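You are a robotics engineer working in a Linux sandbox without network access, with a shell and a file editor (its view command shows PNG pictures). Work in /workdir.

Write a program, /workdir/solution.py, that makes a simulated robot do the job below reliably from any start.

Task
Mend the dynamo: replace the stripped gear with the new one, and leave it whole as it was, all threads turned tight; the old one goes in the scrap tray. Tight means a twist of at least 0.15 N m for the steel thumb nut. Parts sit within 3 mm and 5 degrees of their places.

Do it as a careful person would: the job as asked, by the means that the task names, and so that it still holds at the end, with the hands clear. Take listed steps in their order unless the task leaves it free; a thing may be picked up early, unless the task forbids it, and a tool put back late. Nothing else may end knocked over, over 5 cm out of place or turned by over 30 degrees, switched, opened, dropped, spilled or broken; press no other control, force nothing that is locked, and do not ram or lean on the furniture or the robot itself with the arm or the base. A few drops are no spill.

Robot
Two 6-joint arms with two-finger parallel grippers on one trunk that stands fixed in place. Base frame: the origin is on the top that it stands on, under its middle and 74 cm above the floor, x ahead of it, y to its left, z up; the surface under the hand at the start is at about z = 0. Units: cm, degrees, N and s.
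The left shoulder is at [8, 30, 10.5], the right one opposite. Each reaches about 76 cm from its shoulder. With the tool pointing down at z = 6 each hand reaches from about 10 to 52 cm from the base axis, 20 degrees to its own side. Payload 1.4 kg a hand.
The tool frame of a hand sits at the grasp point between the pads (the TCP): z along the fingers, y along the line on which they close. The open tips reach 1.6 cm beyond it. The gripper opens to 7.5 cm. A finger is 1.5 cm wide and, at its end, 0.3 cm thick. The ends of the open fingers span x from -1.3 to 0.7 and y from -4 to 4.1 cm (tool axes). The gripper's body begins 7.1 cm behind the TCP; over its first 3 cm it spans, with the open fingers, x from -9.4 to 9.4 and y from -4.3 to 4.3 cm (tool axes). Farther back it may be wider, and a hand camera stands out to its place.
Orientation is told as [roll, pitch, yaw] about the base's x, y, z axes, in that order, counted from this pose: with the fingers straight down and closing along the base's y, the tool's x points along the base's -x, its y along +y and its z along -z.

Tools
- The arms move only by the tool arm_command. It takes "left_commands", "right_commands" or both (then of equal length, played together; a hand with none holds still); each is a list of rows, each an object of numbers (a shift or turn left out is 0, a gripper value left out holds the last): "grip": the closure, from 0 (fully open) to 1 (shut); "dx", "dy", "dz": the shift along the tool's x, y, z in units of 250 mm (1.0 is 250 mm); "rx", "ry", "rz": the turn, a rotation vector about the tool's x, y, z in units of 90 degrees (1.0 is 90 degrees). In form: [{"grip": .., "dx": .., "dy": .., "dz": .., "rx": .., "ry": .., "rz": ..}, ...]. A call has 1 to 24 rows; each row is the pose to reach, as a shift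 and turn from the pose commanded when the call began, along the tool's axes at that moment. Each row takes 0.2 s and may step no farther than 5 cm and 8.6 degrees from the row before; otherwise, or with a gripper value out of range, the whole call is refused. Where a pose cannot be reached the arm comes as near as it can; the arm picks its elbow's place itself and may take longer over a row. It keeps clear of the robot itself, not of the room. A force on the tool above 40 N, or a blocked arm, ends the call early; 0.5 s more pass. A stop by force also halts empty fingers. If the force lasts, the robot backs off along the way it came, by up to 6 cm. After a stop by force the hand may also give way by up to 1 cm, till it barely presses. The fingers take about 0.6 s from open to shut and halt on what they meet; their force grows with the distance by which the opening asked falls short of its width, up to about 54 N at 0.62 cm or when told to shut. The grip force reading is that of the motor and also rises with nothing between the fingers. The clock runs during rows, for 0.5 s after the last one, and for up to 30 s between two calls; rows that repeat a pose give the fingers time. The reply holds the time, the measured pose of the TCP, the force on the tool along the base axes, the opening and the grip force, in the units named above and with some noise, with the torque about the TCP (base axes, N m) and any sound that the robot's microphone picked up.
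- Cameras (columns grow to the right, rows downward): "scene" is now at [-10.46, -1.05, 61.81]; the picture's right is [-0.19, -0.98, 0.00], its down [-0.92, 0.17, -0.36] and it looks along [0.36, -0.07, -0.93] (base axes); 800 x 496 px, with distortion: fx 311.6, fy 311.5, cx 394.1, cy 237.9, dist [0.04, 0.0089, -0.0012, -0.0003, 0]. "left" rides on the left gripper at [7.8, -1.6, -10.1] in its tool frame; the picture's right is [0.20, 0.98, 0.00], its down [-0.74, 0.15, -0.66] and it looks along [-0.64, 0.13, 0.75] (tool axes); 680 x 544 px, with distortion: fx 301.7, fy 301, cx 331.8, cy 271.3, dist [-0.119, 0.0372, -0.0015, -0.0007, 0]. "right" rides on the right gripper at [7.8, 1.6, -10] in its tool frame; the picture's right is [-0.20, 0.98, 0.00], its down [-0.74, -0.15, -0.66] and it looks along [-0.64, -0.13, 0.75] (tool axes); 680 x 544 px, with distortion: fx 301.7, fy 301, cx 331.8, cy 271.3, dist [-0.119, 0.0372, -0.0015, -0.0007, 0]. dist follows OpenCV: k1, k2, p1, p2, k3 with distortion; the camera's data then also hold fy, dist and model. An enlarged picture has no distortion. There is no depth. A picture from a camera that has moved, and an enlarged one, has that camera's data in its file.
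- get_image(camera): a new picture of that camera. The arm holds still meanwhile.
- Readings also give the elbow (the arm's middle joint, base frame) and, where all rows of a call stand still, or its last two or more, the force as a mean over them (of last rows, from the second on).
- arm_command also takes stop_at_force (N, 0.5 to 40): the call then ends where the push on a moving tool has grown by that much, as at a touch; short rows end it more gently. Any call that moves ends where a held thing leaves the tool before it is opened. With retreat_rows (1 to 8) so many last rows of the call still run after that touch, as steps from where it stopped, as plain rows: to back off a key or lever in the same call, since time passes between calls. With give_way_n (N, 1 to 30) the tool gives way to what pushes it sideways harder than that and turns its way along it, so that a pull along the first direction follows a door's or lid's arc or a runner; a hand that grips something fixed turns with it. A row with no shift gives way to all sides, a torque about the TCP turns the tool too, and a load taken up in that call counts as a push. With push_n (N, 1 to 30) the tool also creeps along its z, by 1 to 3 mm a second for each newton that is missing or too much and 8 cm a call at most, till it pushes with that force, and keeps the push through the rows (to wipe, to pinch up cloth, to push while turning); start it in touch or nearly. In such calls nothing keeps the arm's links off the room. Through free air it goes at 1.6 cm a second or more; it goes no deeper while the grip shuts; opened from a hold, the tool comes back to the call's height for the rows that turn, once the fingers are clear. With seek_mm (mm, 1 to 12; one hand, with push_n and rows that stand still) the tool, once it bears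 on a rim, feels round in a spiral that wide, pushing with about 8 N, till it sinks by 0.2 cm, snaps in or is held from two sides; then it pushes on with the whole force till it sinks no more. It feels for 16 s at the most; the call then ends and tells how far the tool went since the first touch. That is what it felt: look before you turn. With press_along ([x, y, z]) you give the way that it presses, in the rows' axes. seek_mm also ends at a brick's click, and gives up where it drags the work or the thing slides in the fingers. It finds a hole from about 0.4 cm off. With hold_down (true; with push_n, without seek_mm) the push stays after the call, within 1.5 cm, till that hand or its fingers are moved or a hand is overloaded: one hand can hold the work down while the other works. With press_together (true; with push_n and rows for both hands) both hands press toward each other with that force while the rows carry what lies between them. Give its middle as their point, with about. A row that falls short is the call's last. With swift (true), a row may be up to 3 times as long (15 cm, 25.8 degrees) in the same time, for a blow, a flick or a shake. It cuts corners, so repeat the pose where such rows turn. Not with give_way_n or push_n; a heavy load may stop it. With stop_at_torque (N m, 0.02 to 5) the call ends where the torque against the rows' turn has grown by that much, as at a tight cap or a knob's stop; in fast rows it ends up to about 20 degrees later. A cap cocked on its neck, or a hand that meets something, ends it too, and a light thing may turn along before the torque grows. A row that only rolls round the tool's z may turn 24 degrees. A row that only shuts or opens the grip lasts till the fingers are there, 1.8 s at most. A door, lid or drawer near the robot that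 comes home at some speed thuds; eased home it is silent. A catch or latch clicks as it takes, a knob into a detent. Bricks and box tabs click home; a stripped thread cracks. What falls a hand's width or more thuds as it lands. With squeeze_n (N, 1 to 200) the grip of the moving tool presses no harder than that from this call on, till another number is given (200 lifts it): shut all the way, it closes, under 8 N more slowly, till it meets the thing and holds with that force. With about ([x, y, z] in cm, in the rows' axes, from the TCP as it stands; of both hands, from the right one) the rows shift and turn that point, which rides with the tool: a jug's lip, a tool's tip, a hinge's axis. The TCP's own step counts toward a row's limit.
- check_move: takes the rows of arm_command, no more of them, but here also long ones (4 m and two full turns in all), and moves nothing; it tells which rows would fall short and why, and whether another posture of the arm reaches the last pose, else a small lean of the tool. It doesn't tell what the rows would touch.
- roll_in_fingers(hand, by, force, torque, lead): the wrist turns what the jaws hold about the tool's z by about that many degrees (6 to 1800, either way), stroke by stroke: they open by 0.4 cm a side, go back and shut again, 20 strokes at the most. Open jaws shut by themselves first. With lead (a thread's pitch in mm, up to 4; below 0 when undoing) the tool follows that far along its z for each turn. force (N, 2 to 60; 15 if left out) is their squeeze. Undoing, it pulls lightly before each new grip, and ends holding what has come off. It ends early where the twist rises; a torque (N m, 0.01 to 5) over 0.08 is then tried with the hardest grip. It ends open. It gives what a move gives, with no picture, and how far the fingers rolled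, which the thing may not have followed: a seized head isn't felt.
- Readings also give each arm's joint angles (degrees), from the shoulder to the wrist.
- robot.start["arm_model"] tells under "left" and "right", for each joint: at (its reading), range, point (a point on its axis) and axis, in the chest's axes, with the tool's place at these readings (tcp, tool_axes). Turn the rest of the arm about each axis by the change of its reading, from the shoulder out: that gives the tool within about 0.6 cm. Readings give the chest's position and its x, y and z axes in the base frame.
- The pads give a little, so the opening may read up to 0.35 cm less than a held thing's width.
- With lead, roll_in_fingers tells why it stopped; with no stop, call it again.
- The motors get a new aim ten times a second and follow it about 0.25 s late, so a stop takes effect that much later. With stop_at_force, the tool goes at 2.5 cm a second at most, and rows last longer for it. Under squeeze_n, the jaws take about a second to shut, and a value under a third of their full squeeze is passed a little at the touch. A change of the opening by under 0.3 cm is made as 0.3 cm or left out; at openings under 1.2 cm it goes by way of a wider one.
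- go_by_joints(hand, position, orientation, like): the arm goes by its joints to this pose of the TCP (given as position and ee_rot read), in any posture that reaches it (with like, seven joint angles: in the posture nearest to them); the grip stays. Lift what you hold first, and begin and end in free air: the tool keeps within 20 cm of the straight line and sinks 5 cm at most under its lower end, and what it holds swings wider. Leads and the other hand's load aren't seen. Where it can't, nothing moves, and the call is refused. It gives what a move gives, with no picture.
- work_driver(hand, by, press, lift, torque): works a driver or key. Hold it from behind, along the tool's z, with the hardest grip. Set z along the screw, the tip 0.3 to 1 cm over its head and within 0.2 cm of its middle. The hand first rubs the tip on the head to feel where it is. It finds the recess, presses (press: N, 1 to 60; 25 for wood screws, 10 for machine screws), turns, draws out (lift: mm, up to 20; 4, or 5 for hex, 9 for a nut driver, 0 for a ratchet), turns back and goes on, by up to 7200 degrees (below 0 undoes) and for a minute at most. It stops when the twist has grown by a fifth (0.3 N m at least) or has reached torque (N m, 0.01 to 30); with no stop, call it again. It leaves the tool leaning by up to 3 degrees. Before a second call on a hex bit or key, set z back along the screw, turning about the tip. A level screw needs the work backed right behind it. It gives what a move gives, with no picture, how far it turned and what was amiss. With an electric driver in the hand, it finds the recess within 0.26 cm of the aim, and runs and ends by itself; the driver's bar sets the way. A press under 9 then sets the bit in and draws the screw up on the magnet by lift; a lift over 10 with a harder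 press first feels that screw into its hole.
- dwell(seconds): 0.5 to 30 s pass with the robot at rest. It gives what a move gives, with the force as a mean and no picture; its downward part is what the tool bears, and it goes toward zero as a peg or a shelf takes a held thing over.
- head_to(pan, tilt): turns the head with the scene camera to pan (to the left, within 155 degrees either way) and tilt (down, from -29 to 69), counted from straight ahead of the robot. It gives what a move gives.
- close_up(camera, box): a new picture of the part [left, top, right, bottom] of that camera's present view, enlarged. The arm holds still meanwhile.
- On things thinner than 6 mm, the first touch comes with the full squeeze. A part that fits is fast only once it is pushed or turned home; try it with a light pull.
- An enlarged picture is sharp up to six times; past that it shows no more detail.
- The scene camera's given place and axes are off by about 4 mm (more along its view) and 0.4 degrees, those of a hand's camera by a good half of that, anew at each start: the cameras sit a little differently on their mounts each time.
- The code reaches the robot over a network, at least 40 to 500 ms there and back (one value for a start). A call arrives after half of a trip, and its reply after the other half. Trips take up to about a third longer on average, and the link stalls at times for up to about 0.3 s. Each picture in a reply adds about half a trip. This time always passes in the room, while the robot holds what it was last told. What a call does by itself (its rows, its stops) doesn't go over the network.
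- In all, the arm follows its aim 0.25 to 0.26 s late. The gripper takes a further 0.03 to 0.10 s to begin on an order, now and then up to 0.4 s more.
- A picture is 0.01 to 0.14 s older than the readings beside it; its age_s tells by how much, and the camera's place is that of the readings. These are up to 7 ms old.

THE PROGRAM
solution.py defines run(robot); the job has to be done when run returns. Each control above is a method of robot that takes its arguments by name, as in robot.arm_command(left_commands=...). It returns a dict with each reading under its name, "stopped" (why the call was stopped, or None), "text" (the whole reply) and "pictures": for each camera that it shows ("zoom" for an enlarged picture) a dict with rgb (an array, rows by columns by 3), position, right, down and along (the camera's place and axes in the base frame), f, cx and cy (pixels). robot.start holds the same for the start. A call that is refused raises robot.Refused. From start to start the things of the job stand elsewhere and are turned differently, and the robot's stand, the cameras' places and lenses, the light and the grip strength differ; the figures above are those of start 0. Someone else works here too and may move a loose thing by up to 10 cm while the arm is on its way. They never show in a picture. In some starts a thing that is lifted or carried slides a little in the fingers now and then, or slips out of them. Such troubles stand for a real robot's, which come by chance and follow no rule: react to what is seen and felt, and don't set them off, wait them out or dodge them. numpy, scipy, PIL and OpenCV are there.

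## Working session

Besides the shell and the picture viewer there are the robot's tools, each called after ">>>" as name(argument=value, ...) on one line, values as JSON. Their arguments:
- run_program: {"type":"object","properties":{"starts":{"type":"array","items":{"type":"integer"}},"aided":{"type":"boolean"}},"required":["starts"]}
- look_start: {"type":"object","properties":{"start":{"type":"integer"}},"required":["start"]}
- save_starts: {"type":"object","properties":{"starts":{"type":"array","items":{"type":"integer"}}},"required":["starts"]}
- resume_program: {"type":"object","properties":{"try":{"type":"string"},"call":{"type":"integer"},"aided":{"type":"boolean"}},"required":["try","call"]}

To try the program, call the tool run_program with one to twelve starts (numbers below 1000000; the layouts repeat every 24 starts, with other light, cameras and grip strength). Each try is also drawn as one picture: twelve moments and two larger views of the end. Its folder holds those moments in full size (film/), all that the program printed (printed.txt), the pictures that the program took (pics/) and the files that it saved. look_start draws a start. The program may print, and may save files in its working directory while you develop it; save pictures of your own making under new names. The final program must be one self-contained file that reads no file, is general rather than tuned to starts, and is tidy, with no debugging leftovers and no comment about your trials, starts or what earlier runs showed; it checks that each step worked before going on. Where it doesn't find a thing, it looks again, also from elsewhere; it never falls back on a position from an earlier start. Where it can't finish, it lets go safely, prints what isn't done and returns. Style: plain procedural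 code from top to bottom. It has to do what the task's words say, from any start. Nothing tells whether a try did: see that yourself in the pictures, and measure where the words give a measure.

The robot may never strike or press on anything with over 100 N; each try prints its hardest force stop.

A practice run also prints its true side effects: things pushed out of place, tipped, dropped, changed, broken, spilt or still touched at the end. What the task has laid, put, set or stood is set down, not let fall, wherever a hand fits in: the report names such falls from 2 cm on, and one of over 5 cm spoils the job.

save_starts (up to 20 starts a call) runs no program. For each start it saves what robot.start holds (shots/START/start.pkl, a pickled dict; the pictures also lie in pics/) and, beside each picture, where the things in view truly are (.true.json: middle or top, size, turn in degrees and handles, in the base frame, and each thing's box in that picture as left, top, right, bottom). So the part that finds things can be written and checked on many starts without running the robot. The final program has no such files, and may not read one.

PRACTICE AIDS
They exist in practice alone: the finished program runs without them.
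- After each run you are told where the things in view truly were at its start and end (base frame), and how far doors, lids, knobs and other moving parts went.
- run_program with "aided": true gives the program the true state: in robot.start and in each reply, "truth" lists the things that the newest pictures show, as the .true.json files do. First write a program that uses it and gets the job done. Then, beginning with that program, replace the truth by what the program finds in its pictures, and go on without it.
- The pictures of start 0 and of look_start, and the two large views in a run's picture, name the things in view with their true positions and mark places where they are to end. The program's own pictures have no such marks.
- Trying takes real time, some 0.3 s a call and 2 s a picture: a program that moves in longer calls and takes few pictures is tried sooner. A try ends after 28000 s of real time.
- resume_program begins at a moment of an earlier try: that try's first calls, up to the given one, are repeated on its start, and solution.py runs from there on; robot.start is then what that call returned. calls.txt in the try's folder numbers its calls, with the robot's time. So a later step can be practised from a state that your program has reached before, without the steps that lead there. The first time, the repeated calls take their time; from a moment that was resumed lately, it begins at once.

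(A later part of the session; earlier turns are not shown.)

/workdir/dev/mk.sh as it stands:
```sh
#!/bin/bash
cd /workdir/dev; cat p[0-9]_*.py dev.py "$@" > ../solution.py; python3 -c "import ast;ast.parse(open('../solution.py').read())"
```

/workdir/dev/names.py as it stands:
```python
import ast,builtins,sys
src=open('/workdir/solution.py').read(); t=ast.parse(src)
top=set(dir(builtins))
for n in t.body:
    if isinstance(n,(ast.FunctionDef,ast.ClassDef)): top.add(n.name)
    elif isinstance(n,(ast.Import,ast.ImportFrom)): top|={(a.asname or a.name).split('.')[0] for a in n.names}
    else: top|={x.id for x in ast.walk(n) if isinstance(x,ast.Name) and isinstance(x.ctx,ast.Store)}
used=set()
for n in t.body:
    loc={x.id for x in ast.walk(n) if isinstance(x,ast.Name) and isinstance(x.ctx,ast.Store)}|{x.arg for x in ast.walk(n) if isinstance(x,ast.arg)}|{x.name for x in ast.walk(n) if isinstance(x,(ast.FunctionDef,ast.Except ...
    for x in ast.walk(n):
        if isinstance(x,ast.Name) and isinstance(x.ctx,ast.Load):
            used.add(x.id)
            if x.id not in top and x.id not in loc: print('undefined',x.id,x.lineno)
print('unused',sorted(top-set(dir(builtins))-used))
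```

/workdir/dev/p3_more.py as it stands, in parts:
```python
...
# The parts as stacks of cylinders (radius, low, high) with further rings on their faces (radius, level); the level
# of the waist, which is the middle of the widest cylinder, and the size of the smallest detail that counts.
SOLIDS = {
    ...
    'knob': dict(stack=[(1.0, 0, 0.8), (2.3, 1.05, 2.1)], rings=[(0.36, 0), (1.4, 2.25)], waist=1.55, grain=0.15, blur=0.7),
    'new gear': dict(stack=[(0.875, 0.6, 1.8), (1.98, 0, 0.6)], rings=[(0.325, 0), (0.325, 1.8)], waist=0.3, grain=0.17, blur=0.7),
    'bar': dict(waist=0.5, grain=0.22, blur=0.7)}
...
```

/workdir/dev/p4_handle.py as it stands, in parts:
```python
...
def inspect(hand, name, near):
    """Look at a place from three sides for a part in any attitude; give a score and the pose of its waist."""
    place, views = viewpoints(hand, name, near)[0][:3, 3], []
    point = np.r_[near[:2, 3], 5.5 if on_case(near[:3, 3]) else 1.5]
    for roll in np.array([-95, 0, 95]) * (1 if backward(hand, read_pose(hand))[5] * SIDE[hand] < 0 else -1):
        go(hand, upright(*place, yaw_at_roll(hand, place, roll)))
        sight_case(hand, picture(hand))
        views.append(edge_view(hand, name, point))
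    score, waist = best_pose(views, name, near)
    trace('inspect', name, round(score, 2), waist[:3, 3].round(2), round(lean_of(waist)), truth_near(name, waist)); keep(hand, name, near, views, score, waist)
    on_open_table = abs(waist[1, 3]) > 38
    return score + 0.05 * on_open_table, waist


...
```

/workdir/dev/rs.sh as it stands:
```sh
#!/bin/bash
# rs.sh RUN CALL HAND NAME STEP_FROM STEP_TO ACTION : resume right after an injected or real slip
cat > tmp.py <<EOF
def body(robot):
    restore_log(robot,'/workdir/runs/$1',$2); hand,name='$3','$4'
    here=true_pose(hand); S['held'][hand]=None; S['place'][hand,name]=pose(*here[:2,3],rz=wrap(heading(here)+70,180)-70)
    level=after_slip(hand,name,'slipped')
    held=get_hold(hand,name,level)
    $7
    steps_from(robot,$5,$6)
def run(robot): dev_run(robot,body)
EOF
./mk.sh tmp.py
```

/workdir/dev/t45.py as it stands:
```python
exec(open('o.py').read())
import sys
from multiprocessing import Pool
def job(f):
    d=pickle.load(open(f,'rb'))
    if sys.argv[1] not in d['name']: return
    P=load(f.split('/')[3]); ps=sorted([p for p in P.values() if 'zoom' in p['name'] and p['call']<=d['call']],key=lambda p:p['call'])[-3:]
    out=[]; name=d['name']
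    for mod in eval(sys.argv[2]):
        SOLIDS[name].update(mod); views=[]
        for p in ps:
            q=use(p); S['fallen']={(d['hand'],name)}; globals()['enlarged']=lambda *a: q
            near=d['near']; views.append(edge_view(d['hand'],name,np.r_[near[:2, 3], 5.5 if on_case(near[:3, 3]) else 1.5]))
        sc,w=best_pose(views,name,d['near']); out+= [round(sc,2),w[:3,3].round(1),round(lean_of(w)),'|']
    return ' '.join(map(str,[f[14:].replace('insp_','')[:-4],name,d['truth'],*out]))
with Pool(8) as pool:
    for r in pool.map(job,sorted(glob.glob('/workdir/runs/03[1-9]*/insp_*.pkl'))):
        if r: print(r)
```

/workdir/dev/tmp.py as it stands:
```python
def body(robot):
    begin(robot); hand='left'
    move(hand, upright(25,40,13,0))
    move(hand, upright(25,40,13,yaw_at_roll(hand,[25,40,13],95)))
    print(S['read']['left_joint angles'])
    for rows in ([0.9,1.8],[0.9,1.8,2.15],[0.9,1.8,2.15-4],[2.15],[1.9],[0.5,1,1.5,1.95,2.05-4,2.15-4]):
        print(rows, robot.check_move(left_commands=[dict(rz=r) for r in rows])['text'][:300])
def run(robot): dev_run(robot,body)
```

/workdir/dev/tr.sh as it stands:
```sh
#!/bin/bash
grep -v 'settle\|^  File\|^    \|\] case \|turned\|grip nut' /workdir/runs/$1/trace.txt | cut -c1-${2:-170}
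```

```bash
cd /workdir/dev; sed -i 's/Pool(8)/Pool(2)/' t45.py; OMP_NUM_THREADS=1 timeout 570 python3 t45.py knob "[dict(blur=0.7),dict(blur=1.2)]" | cut -c1-150
```

```text
031_start30/43 knob ([24.1, 19.5, 4.9], 0) 0.25 [24.1 19.5  5.6] 1 | 0.22 [24.1 19.5  5.6] 0 |
032_start29/122 knob ([23.8, 42.7, 1.1], 0) 0.39 [23.8 43.3  1.9] 0 | 0.38 [23.8 43.2  2. ] 0 |
032_start29/46 knob ([22.8, 28.6, 1.9], 35) 0.25 [23.1 29.   2.5] 0 | 0.26 [23.2 29.   2.2] 0 |
032_start29/62 knob ([22.8, 28.6, 1.9], 35) 0.24 [23.1 28.8  2.4] 0 | 0.24 [23.2 28.8  2.4] 0 |
032_start29/78 knob ([22.8, 28.6, 1.9], 35) 0.23 [23.1 28.7  2.4] 0 | 0.24 [23.1 28.9  2.4] 0 |
032_start29/94 knob ([22.8, 28.6, 1.9], 35) 0.23 [22.9 29.1  1.9] 0 | 0.23 [23.  29.   2.1] 0 |
032_start36/606 knob ([21.2, 31.4, 1.5], 180) 0.39 [21.5 31.5  1.8] 180 | 0.39 [21.4 31.6  1.8] 180 |
032_start36/635 knob ([23.6, 43.3, 1.1], 180) 0.38 [23.8 43.5  1.2] 180 | 0.39 [23.9 43.5  1.2] 180 |
032_start36/663 knob ([23.7, 43.2, 1.1], 180) 0.37 [24.  43.3  1.2] 180 | 0.38 [23.9 43.4  1.3] 179 |
032_start36/691 knob ([23.9, 43.1, 1.1], 180) 0.38 [24.2 43.3  1.2] 180 | 0.38 [24.2 43.3  1.2] 180 |
032_start36/719 knob None 0.38 [24.  43.5  1.2] 180 | 0.39 [23.9 43.5  1.2] 180 |
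032_start36/747 knob None 0.38 [23.9 43.5  1.2] 180 | 0.38 [23.9 43.5  1.2] 180 |
032_start36/775 knob ([23.6, 43.1, 1.1], 180) 0.38 [23.9 43.3  1.3] 180 | 0.38 [23.9 43.3  1.2] 180 |
034_start36/606 knob ([21.2, 31.4, 1.5], 180) 0.39 [21.5 31.5  1.8] 180 | 0.39 [21.4 31.5  1.8] 180 |
034_start36/634 knob None 0.39 [26.  43.8  1.2] 180 | 0.4 [26.2 43.8  1.2] 180 |
034_start36/661 knob ([26.3, 44.9, 2.3], 90) 0.09 [27.1 44.7  2.5] 93 | 0.08 [27.1 44.8  2.5] 93 |
034_start36/672 knob ([26.3, 44.9, 2.3], 90) -0.06 [40.5 29.4  3.5] 90 | -0.06 [38.3 29.3  3.4] 90 |
034_start36/683 knob ([26.3, 44.9, 2.3], 90) -0.02 [ 9.2 37.9  0.8] 93 | -0.01 [ 9.2 37.7  0.8] 93 |
034_start36/697 knob ([26.3, 44.9, 2.3], 90) -0.05 [37.7 28.6  2.4] 101 | -0.03 [38.2 28.4  0.9] 93 |
034_start36/712 knob ([26.3, 44.9, 2.3], 90) 0.09 [26.8 44.4  2.4] 93 | 0.11 [26.8 44.4  2.4] 90 |
034_start36/739 knob ([25.7, 44.3, 1.1], 0) 0.37 [25.8 44.3  2. ] 0 | 0.38 [25.8 44.3  2. ] 0 |
034_start36/755 knob ([25.7, 44.3, 1.1], 0) 0.37 [26.  44.4  1.9] 0 | 0.38 [25.9 44.3  2. ] 1 |
034_start36/782 knob ([26.0, 43.8, 1.1], 0) 0.37 [26.1 43.7  1.9] 1 | 0.37 [26.2 43.7  2.1] 0 |
034_start36/798 knob ([26.0, 43.8, 1.1], 0) 0.37 [26.1 43.8  2. ] 1 | 0.37 [26.1 43.8  2. ] 1 |
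035_start35/111 knob ([26.0, 43.5, 1.1], 180) 0.39 [26.  44.   0.7] 180 | 0.39 [26.  43.8  0.7] 180 |
035_start35/139 knob ([26.0, 43.4, 1.1], 180) 0.4 [26.  43.9  0.7] 180 | 0.4 [26.  43.9  0.9] 180 |
035_start35/167 knob None 0.38 [26.2 44.   0.7] 180 | 0.39 [26.1 43.9  0.9] 180 |
035_start35/195 knob ([26.0, 43.3, 1.1], 180) 0.39 [26.  43.9  0.8] 180 | 0.4 [26.  43.8  0.8] 180 |
035_start35/223 knob ([26.1, 43.3, 1.1], 180) 0.39 [26.1 44.   0.9] 180 | 0.4 [26.1 44.   0.8] 180 |
035_start35/44 knob ([23.8, 7.5, 1.1], 180) -0.01 [16.3 12.5  7. ] 87 | 0.02 [15.4 13.2  7.5] 48 |
035_start35/55 knob ([23.8, 7.5, 1.1], 180) 0.34 [23.9  7.7  1.2] 180 | 0.34 [23.9  7.7  1.1] 180 |
035_start35/83 knob ([25.9, 43.2, 1.1], 180) 0.38 [26.  43.7  1. ] 180 | 0.39 [25.9 43.6  0.9] 179 |
035_start37/1009 knob ([71.5, 34.8, 2.3], 90) -0.06 [26.2 39.4  1.7] 79 | -0.05 [26.4 38.9  2.3] 95 |
035_start37/612 knob ([71.5, 34.8, 2.3], 90) -0.15 [26.2 35.4 -3.2] 87 | -0.15 [26.2 35.4 -3.2] 90 |
035_start37/625 knob ([71.5, 34.8, 2.3], 90) -0.04 [ 8.5 38.   1.3] 87 | -0.03 [ 8.5 37.9  1.3] 87 |
035_start37/637 knob ([71.5, 34.8, 2.3], 90) 0.09 [31.6 15.   2.5] 76 | 0.1 [31.7 15.   2.5] 80 |
035_start37/648 knob ([71.5, 34.8, 2.3], 90) 0.07 [30.9 22.1  3.1] 85 | 0.06 [31.  22.3  3.2] 87 |
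035_start37/665 knob ([71.5, 34.8, 2.3], 90) -0.03 [ 8.1 37.9  1.3] 65 | -0.01 [ 8.1 37.9  1.3] 65 |
035_start37/695 knob ([71.5, 34.8, 2.3], 90) -0.0 [ 7.1 21.   1.5] 79 | 0.02 [ 7.2 21.   1.8] 77 |
035_start37/715 knob ([71.5, 34.8, 2.3], 90) 0.04 [32.1 10.   3.5] 101 | 0.05 [32.3 10.   3.2] 101 |
035_start37/726 knob ([71.5, 34.8, 2.3], 90) 0.01 [19.5 13.3  9.8] 65 | 0.04 [19.6 13.1  9.7] 65 |
035_start37/737 knob ([71.5, 34.8, 2.3], 90) 0.01 [21.3  5.9  4.8] 68 | 0.05 [20.4 10.7  7.3] 62 |
035_start37/748 knob ([71.5, 34.8, 2.3], 90) 0.0 [22.6 -2.7  4.8] 68 | 0.02 [21.   3.1  9.3] 65 |
035_start37/759 knob ([71.5, 34.8, 2.3], 90) 0.02 [19.6 18.1  0.4] 73 | 0.01 [19.6 18.1  0.4] 73 |
035_start37/772 knob ([71.5, 34.8, 2.3], 90) -0.02 [21.8 -0.5  6.5] 76 | 0.02 [21.7 -0.   6.4] 77 |
035_start37/792 knob ([71.5, 34.8, 2.3], 90) 0.02 [32.2 10.   2.9] 115 | 0.05 [32.6 10.1  3.4] 101 |
035_start37/803 knob ([71.5, 34.8, 2.3], 90) 0.02 [19.7 13.3  9.8] 65 | 0.04 [19.6 13.2  9.8] 62 |
035_start37/814 knob ([71.5, 34.8, 2.3], 90) 0.02 [20.5 10.5  7.2] 66 | 0.05 [20.6 10.5  7.2] 65 |
035_start37/825 knob ([71.5, 34.8, 2.3], 90) -0.02 [26.5  0.7  8. ] 49 | 0.01 [21.   3.4  9.2] 65 |
035_start37/836 knob ([71.5, 34.8, 2.3], 90) 0.02 [19.9 18.4 -0.2] 57 | -0.0 [19.8 18.7 -0.2] 65 |
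035_start37/847 knob ([71.5, 34.8, 2.3], 90) 0.03 [20.3 11.3  6.8] 66 | 0.06 [20.3 11.2  6.7] 65 |
035_start37/867 knob ([71.5, 34.8, 2.3], 90) -0.01 [32.3 11.3  3.2] 114 | -0.02 [32.3 11.1  3.2] 114 |
035_start37/878 knob ([71.5, 34.8, 2.3], 90) 0.02 [19.6 13.3  9.8] 65 | 0.04 [19.7 13.1  9.7] 65 |
035_start37/889 knob ([71.5, 34.8, 2.3], 90) 0.01 [20.6 10.4  7. ] 65 | 0.04 [20.6 10.5  7.2] 65 |
035_start37/900 knob ([71.5, 34.8, 2.3], 90) 0.02 [20.   2.7  9.9] 103 | 0.04 [20.   2.5  9.9] 98 |
035_start37/911 knob ([71.5, 34.8, 2.3], 90) 0.04 [20.2 17.9  4.1] 73 | -0.0 [19.6 18.8  0.1] 65 |
035_start37/926 knob ([71.5, 34.8, 2.3], 90) 0.03 [20.3 11.3  6.6] 68 | 0.06 [20.3 11.3  6.8] 68 |
035_start37/954 knob ([71.5, 34.8, 2.3], 90) -0.05 [23.6 47.5  2.5] 76 | -0.04 [23.5 47.5  1.7] 81 |
035_start37/965 knob ([71.5, 34.8, 2.3], 90) -0.06 [23.3 42.2  3.2] 84 | -0.04 [17.4 35.9  0. ] 0 |
035_start37/976 knob ([71.5, 34.8, 2.3], 90) -0.05 [11.8 37.7  1.3] 180 | -0.01 [11.9 39.2  2.2] 0 |
035_start37/987 knob ([71.5, 34.8, 2.3], 90) -0.1 [35.5 44.2 -3.2] 82 | -0.1 [35.5 44.1 -3.2] 82 |
035_start37/998 knob ([71.5, 34.8, 2.3], 90) -0.0 [12.1 37.2  1.3] 0 | 0.02 [11.9 37.4  1.2] 0 |
035_start38/127 knob ([25.9, 43.7, 1.1], 180) 0.38 [26.1 44.1  1.2] 180 | 0.39 [26.1 44.1  1.2] 180 |
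035_start38/155 knob None 0.38 [26.2 44.   1.2] 180 | 0.39 [26.2 44.   1.2] 180 |
035_start38/183 knob ([25.9, 43.6, 1.1], 180) 0.39 [26.1 44.   1.2] 180 | 0.39 [26.1 44.   1.2] 180 |
035_start38/211 knob ([25.9, 43.5, 1.1], 180) 0.38 [26.1 43.8  1.2] 180 | 0.39 [26.2 43.9  1.2] 180 |
035_start38/42 knob ([26.4, 39.2, 1.1], 180) 0.37 [26.5 39.3  1.1] 180 | 0.29 [26.6 39.5  0.8] 1 |
035_start38/71 knob None 0.39 [26.  44.   1.2] 180 | 0.39 [26.  44.   1.2] 180 |
035_start38/99 knob ([25.9, 43.5, 1.1], 180) 0.39 [26.3 44.   1.2] 180 | 0.39 [26.1 44.   1.2] 180 |
035_start43/678 knob ([17.2, 32.8, 2.0], 167) 0.29 [17.4 33.1  1.8] 169 | 0.27 [17.3 33.1  1.7] 168 |
035_start43/707 knob ([26.0, 43.5, 1.1], 180) 0.36 [26.1 43.6  0.7] 180 | 0.37 [26.1 43.6  0.7] 180 |
035_start43/735 knob ([26.0, 43.5, 1.1], 180) 0.37 [26.2 43.7  0.4] 180 | 0.38 [26.  43.7  0.6] 180 |
035_start43/763 knob ([26.1, 43.5, 1.1], 180) 0.37 [26.2 43.9  0.7] 180 | 0.38 [26.2 43.9  0.4] 180 |
035_start43/791 knob ([26.1, 43.4, 1.1], 180) 0.37 [26.1 43.7  0.6] 180 | 0.37 [26.2 43.7  0.6] 180 |
035_start43/819 knob ([26.0, 43.3, 1.1], 180) 0.37 [26.1 43.7  0.7] 180 | 0.37 [26.  43.7  0.6] 180 |
035_start43/847 knob None 0.37 [26.2 43.6  0.7] 180 | 0.38 [26.1 43.6  0.7] 180 |
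035_start48/41 knob ([21.7, 22.4, 1.1], 0) 0.36 [21.9 22.6  1.8] 0 | 0.34 [22.  22.7  1.7] 0 |
035_start49/112 knob ([26.3, 44.3, 2.3], 90) 0.06 [26.3 44.1  2.6] 93 | 0.06 [26.3 44.   2.5] 93 |
035_start49/123 knob ([26.3, 44.3, 2.3], 90) -0.0 [37.  29.3  2.8] 57 | 0.01 [36.8 29.1  3.6] 121 |
035_start49/134 knob ([26.3, 44.3, 2.3], 90) -0.03 [ 6.3 39.6  0.9] 73 | -0.02 [ 6.1 39.6  1. ] 73 |
035_start49/146 knob ([26.3, 44.3, 2.3], 90) -0.06 [37.7 29.2  2.4] 123 | 0.0 [36.9 28.9  3.5] 131 |
035_start49/177 knob ([26.3, 44.3, 2.3], 90) -0.02 [ 7.9 37.7  1.2] 90 | -0.02 [ 7.9 37.6  1.2] 90 |
035_start49/205 knob ([27.2, 43.3, 1.1], 0) 0.35 [26.9 43.5  2.1] 1 | 0.35 [26.8 43.5  2.3] 0 |
035_start49/44 knob ([28.1, 33.8, 1.8], 160) -0.07 [25.  31.5  1.8] 93 | 0.02 [21.  30.7  0.9] 0 |
035_start49/55 knob ([28.1, 33.8, 1.8], 160) 0.34 [27.8 33.9  1.9] 161 | 0.33 [27.6 33.9  2. ] 159 |
035_start49/85 knob ([26.7, 43.6, 1.1], 180) 0.37 [26.3 43.7  1.3] 180 | 0.37 [26.3 43.7  1.3] 180 |
035_start50/44 knob ([23.6, 27.0, 1.9], 36) 0.19 [23.4 27.7  2.2] 33 | 0.18 [23.4 27.6  0.9] 0 |
035_start50/72 knob ([25.9, 43.7, 1.1], 0) 0.39 [25.8 44.1  1.6] 0 | 0.38 [25.8 44.   1.6] 0 |
```

```bash
cd /workdir/dev; python3 - <<'EOF'
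def sub(path, old, new, n=1):
    s=open(path).read(); assert s.count(old)>=1, (path, old); s=s.replace(old,new) if n==0 else s.replace(old,new,n); open(path,'w').write(s)
sub('p3_more.py',"grain=0.17, blur=0.7","grain=0.17, blur=1.5")
sub('p3_more.py',"""# of the waist, which is the middle of the widest cylinder, and the size of the smallest detail that counts.""","""# of the waist, which is the middle of the widest cylinder, the size of the smallest detail that counts, and the
# blur that smooths teeth away.""")
sub('p4_handle.py','''    on_open_table = abs(waist[1, 3]) > 38
    return score + 0.05 * on_open_table, waist''','''    on_open_table, by_leaflet = abs(waist[1, 3]) > 38, waist[0, 3] > 29.5 and abs(waist[1, 3]) < 29
    return score + 0.05 * on_open_table - 0.04 * by_leaflet, waist''')
EOF
./rs.sh 035_start35 32 left knob 2 2 "park(hand,name,held)"; python3 names.py
```

```text
undefined DBG 695
unused ['os', 'restore', 'run', 'truth', 'zoom_at']
```

>>> resume_program(try="035_start35", call=32, aided=true)

```text
start 35: the program ran to its end; ended at 239 s after 119 calls; force stops 0; side effects: none; picture: runs/037_start35/film.png
truly, at the start (base frame, cm): dynamo case middle [15.2, 6.7, 3.6], turned -93.0 degrees; large gear middle [15.4, 10.2, 5.7], turned -93.0 degrees; new gear middle [21.0, 31.0, 1.3], turned 90.0 degrees; cover bar middle [15.2, 6.7, 6.2], turned -93.0 degrees; steel thumb nut middle [15.7, 16.7, 7.2], turned -93.0 degrees; steel thumb nut middle [14.8, -3.3, 7.2], turned -93.0 degrees; hand knob middle [15.4, 10.2, 7.8], turned -93.0 degrees; stripped gear middle [15.3, 5.2, 4.9], turned -84.0 degrees; scrap tray inside top [21.0, -17.5, 0.4], turned -90.0 degrees; spares tray middle [21.0, 31.0, 0.6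], turned -90.0 degrees; dynamo leaflet middle [38.5, 7.7, 13.3], turned -92.0 degrees; scrap tray middle [21.0, -17.5, 1.2], turned -90.0 degrees; tape measure middle [65.0, -43.0, 3.3], turned -70.0 degrees; offcut bin middle [62.0, -58.0, 6.3], turned -90.0 degrees; orange t-shirt middle [28.9, 64.7, 3.1], its own corners (two of the hem, then the upper outer ends) [[32.1, 65.8, 0.9], [29.5, 66.5, 0.1], [23.1, 73.3, 0.1], [31.6, 54.7, 0.2]], the middle of its top edge [24.5, 63.0, 0.2], 21% lying open
truly, at the end (base frame, cm): dynamo case middle [15.2, 6.7, 3.6], turned -93.0 degrees; large gear middle [15.4, 10.2, 5.7], turned -92.0 degrees; new gear middle [21.0, 31.0, 1.3], turned 90.0 degrees; cover bar middle [15.2, 6.7, 6.2], turned -93.0 degrees; steel thumb nut middle [15.7, 16.7, 7.2], turned -93.0 degrees; steel thumb nut middle [14.8, -3.3, 7.2], turned -93.0 degrees; hand knob middle [17.4, 44.6, 1.1], turned -150.0 degrees; stripped gear middle [15.3, 5.2, 4.9], turned -84.0 degrees; scrap tray inside top [21.0, -17.5, 0.4], turned -90.0 degrees; spares tray middle [21.0, 31.0, 0.6], turned -90.0 degrees; orange t-shirt middle [28.9, 64.7, 3.1], its own corners (two of the hem, then the upper outer ends) [[32.1, 65.8, 0.9], [29.5, 66.5, 0.1], [23.1, 73.3, 0.1], [31.6, 54.7, 0.2]], the middle of its top edge [24.5, 63.0, 0.2], 21% lying open; scrap tray middle [21.0, -17.5, 1.2], turned -90.0 degrees; tape measure middle [65.0, -43.0, 3.3], turned -70.0 degrees; offcut bin middle [62.0, -58.0, 6.3], turned -90.0 degrees; dynamo leaflet middle [38.8, 7.7, 13.3], turned -92.0 degrees
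slipped
ALL DONE
```

```bash
cd /workdir/dev; ./tr.sh 037_start35 130; ./rs.sh 035_start42 200 right nut 4 4 "park(hand,name,held)"
```

```text
[44 57s w71] inspect knob -0.01 [16.22 12.55  6.85] 82 ([23.8, 7.5, 1.1], 180)
[55 73s w95] inspect knob 0.34 [23.92  7.75  1.2 ] 180 ([23.8, 7.5, 1.1], 180)
[60 83s w108]   closer [ 0.1 -0.2  0. ] [23.9  7.7  2.3  0.   0.   0. ]
[62 88s w115]   lower 0.17 [-1.9, 0.2, 4.9] True
[63 90s w119]   took 4.37 [-0.2  0.1  1.2 -0.1 -0.5 -0.5]
[67 97s w134] bare 0 1.0 [26. 44.  0.  0.  0.  0.]
[67 97s w134]   set at 180 [ 25.8  44.1   1.7   0.   -0.  -40. ]
[70 106s w150]   lower 1.49 [-0.1, -0.2, 1.2] False
[71 107s w153]   lower 1.49 [0.8, 0.8, 2.1] False
[83 120s w179] inspect knob 0.39 [25.59 43.65  0.95] 180 ([25.6, 43.3, 1.1], 180)
[89 133s w197]   closer [0.1 0.1 0. ] [ 26.1  43.2   2.2  13.5  37.  -38.5]
[91 138s w203]   lower 0.07 [-1.5, -0.8, 1.3] True
[92 140s w207]   took 4.37 [ -0.2   0.    1.4  13.3 -37.1 -38.4]
[93 142s w211]   set at 97 [ 25.1  44.7   3.2 -15.3 -42.2 -38. ]
[97 151s w232]   lower 0.76 [-1.8, -2.0, 0.2] False
[98 152s w234]   lower 0.8 [0.7, 1.3, -0.8] False
[110 167s w266] inspect knob 0.09 [26.22 43.89  2.03] 93 ([25.7, 43.9, 2.3], 90)
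[116 179s w285]   closer [-0.2   0.25  0.  ] [ 26.8  43.4   2.8  14.9  43.5 -35.9]
[118 184s w291]   lower 0.02 [-0.7, 0.9, 0.3] True
[119 186s w294]   took 4.37 [   0.    -0.2    1.2   -0.  -132.2    0.3]
[120 188s w298]   set at 6 [ 25.5  44.6   2.5 -14.7 -40.2 -38.2]
[122 196s w312]   lower 0.67 [-0.1, 0.4, 0.1] False
[123 197s w315]   lower 0.66 [-0.7, -0.1, 0.3] False
[135 212s w346] inspect knob 0.37 [26.16 44.1   1.7 ] 0 ([26.1, 43.6, 1.1], 0)
[140 221s w360] closely knob 0.77 [ 26.22  44.08  -0.34  -0.6    0.51 -13.98]
[142 226s w367]   lower 0.01 [-0.8, 0.4, 1.9] True
[143 228s w371]   grip knob 4.41 40.1
[145 230s w377] in hand knob 1 0.7 [ 0.02  0.06  0.07 -0.38 -0.17  0.41]
[149 236s w390]   lower 0.19 [-0.9, 0.4, 1.0] False
[151 239s w393] ALL DONE
```

>>> resume_program(try="035_start42", call=200, aided=true)

```text
start 42: the program ran to its end; ended at 514 s after 114 calls; force stops 0; side effects: none; picture: runs/038_start42/film.png
truly, at the start (base frame, cm): dynamo case middle [20.0, 9.0, 3.6], turned -97.0 degrees; large gear middle [20.4, 12.5, 5.7], turned -97.0 degrees; new gear middle [21.0, 31.0, 1.3], turned 90.0 degrees; cover bar middle [20.0, 9.0, 6.2], turned -97.0 degrees; steel thumb nut middle [21.2, 18.9, 7.2], turned -97.0 degrees; steel thumb nut middle [18.8, -0.9, 7.2], turned -97.0 degrees; hand knob middle [20.4, 12.5, 7.8], turned -97.0 degrees; stripped gear middle [19.9, 7.5, 4.9], turned -88.0 degrees; scrap tray inside top [21.0, -17.5, 0.4], turned -90.0 degrees; spares tray middle [21.0, 31.0, 0.6], turned -90.0 degrees; scrap tray middle [21.0, -17.5, 1.2], turned -90.0 degrees; dynamo leaflet middle [38.5, -1.2, 13.3], turned -89.0 degrees; tape measure middle [65.0, -43.0, 3.3], turned -70.0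 degrees; offcut bin middle [62.0, -58.0, 6.3], turned -90.0 degrees; orange t-shirt middle [28.9, 64.7, 3.1], its own corners (two of the hem, then the upper outer ends) [[32.1, 65.8, 0.9], [29.5, 66.5, 0.1], [23.1, 73.3, 0.1], [31.6, 54.7, 0.2]], the middle of its top edge [24.5, 63.0, 0.2], 21% lying open; magnifying glass middle [63.0, 66.0, 0.9], turned -65.0 degrees
truly, at the end (base frame, cm): dynamo case middle [20.0, 9.3, 3.6], turned -94.0 degrees; large gear middle [20.2, 12.8, 5.7], turned -94.0 degrees; new gear middle [21.0, 31.0, 1.3], turned 90.0 degrees; cover bar middle [20.0, 9.3, 6.2], turned -94.0 degrees; steel thumb nut middle [23.8, 18.2, 4.5], turned -134.0 degrees; steel thumb nut middle [22.9, -0.1, 4.5], turned 48.0 degrees; hand knob middle [16.9, 45.1, 1.1], turned 0.0 degrees; stripped gear middle [20.0, 7.7, 4.9], turned -85.0 degrees; scrap tray inside top [21.0, -17.5, 0.4], turned -90.0 degrees; spares tray middle [21.0, 31.0, 0.6], turned -90.0 degrees; dynamo leaflet middle [38.5, -1.2, 13.3], turned -89.0 degrees; scrap tray middle [21.0, -17.5, 1.2], turned -90.0 degrees; orange t-shirt middle [28.9, 64.7, 3.1], its own corners (two of the hem, then the upper outer ends) [[32.1, 65.8, 0.9], [29.5, 66.5, 0.1], [23.1, 73.3, 0.1], [31.6, 54.7, 0.2]], the middle of its top edge [24.5, 63.0, 0.2], 21% lying open
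slipped
ALL DONE
```

```bash
cd /workdir/dev; cat > final.py <<'EOF'
"""Builds ../solution.py from the parts, without the tracing."""
import ast, glob, sys
src = ''.join(open(f).read() for f in sorted(glob.glob('p[0-9]_*.py')))
lines = src.split('\n'); drop = set()
def is_trace(n):
    if isinstance(n, ast.Expr) and isinstance(n.value, ast.Call) and getattr(n.value.func, 'id', '') in ('trace', 'show', 'odd', 'keep'): return True
    return isinstance(n, ast.If) and not n.orelse and (all(map(is_trace, n.body)) or 'DBG' in ast.unparse(n.test))
for n in ast.walk(ast.parse(src)):
    if isinstance(n, ast.stmt) and is_trace(n): drop |= set(range(n.lineno - 1, n.end_lineno))
out = '\n'.join(l for i, l in enumerate(lines) if i not in drop)
tree = ast.parse(out)
open(sys.argv[1] if len(sys.argv) > 1 else '../solution.py', 'w').write(out)
top = set()
for n in tree.body:
    if isinstance(n, (ast.FunctionDef, ast.ClassDef)): top.add(n.name)
    elif isinstance(n, ast.Assign): top |= {m.id for t in n.targets for m in ast.walk(t) if isinstance(m, ast.Name) and isinstance(m.ctx, ast.Store)}
    elif isinstance(n, (ast.Import, ast.ImportFrom)): top |= {(a.asname or a.name) for a in n.names}
used = {m.id for m in ast.walk(tree) if isinstance(m, ast.Name) and isinstance(m.ctx, ast.Load)}
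print('unused top', sorted(top - used))
import builtins
for f in tree.body:
    if isinstance(f, ast.FunctionDef):
        st = {m.id for m in ast.walk(f) if isinstance(m, ast.Name) and isinstance(m.ctx, ast.Store)} | {a.arg for m in ast.walk(f) if isinstance(m, ast.arguments) for a in m.args + m.posonlyargs + [x for x in (m.vararg, m.kwarg) if x]}
        st |= {m.name for m in ast.walk(f) if isinstance(m, (ast.FunctionDef, ast.ExceptHandler)) and m is not f and m.name}
        ld = {m.id for m in ast.walk(f) if isinstance(m, ast.Name) and isinstance(m.ctx, ast.Load)}
        if st - ld - {'_'}: print('unused in', f.name, st - ld - {'_'})
        if ld - st - top - set(dir(builtins)): print('UNDEFINED in', f.name, ld - st - top - set(dir(builtins)))
print(len(out.split('\n')), 'lines; longest', max(map(len, out.split('\n'))), '; over 130:', [i + 1 for i, l in enumerate(out.split('\n')) if len(l) > 130])
EOF
python3 final.py /tmp/final.py; grep -n "trace\|DBG\|show(\|keep(" /tmp/final.py
```

```text
unused top ['run']
unused in spot {'score'}
unused in scrap {'held'}
unused in put_gear_on {'strength'}
unused in put_nut_on {'name'}
1753 lines; longest 137 ; over 130: [514, 530, 729, 756, 813, 863, 900, 968, 1174, 1192, 1243]
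510:    blur = 300 * np.radians(np.sqrt(np.trace(spread[3:, 3:]))) + 15 * np.sqrt(np.trace(spread[:3, :3]))
```

```bash
cd /workdir/dev; awk 'length>124 {print FILENAME":"FNR": "$0}' p[0-9]_*.py | grep -v "trace(\|DBG"
```

```text
p1_geom.py:198:     slope = np.diff(np.interp(np.abs(wrap(fine, 360 / count)), [tip_angle, root_angle], [tip, root]))[:, 0] / np.radians(0.2)
p1_geom.py:214:     return np.vstack([np.c_[places, outward, np.tile([low, high], (len(places), 1))] for (places, outward), low, high in walls])
p2_arm.py:293:     x, information, count = max((fit_case(pic, guess, inv(spread), reaches, start) for start in [np.zeros(6), *strides, *-strides]),
p3_find.py:7:     grid = np.stack(np.meshgrid(np.arange(low[0], high[0], step), np.arange(low[1], high[1], step), [z], indexing='ij'), -1)[:, :, 0]
p3_find.py:210:         grid, colour, seen = plan_view(pic, hand_camera(hand), floor + part['level'], near - reach, near + reach, max(0.1, reach / 130))
p3_find.py:224:         found, fit = fit_outline(pic, name, inv(camera) @ T, (0.4, 0.4, 0.02, 0.2, 0.2, 4), (NEAR, NEAR, [0]), turns_of(name))
p3_find.py:238:     found, fit = fit_outline(pic, name, inv(camera) @ near, (0.4, 0.4, 0.2, 1, 1, 2), (NEAR * 1.5, NEAR * 1.5, levels), turns_of(name))
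p3_find.py:267:         found, fit = fit_outline(pic, name, inv(camera) @ expected, (0.5, 0.15, 0.3, 0.5, 3, 0.7), (along, [-0.1, 0, 0.1], up))
p3_more.py:9:     'nut': dict(stack=[(0.75, 0, 0.4), (1.21, 0.6, 1.45)], rings=[(0.335, 0), (0.335, 1.45)], waist=1.0, grain=0.08, blur=0.7),
p3_more.py:11:     'new gear': dict(stack=[(0.875, 0.6, 1.8), (1.98, 0, 0.6)], rings=[(0.325, 0), (0.325, 1.8)], waist=0.3, grain=0.17, blur=1.5),
p3_more.py:61:     down, right = np.gradient(sample(cv2.GaussianBlur(pic['tone'], (0, 0), SOLIDS[name]['blur'] * pic['f'] / f), pixels), axis=(0, 1))
p3_more.py:98:     return clear & ((x < 31.5) | (np.abs(y) > 29)) & ((z > 4) | (beyond > -0.5)) & ((z < 3.3) | (beyond < PARTS[name]['size'] - 1.5))
p3_more.py:142:     for T in likely_poses(views, name, near[:3, 3], attitudes(name, heading(near)), levels, min(38 * SOLIDS[name]['grain'], 5)):
p4_handle.py:15:     return {'knob': pose(SHAFT, 0, 6.65), 'bar': pose(0, 0, 5.98), 'nut': pose(STUD[hand], 0, NUT_SEAT)}.get(name, pose(PIN, 0, 4.0))
p4_handle.py:149:     return best_grasp(hand, name, [along_axis(thing, PARTS[name]['tips'] + TIP, yaw) for yaw in grasp_yaws(hand, name, thing)])
p4_handle.py:225:         bias = -0.003 * np.linalg.norm(grid[..., :2] * [1, s] - liked, axis=-1) - ((reach < 19) | (reach > 32) | (s * grid[..., 1] < 40))
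p4_handle.py:244:     for yaw in sorted(liked + np.arange(-180, 180, 30) if lean > 165 or lean < 15 else yaws, key=lambda yaw: abs(wrap(yaw - liked))):
p4_handle.py:247:         grasps.append(pose(*waist[:3, 3] + [0, 0, height], rz=yaw) @ pose(ry=tilt if abs(wrap(yaw - azimuth)) < 90 else -tilt)
p4_handle.py:299:         S['place'][hand, name] = along_axis(waist, 0, heading(waist) if name == 'bar' else 0) @ DOWN @ pose(z=-SOLIDS[name]['waist'])
```

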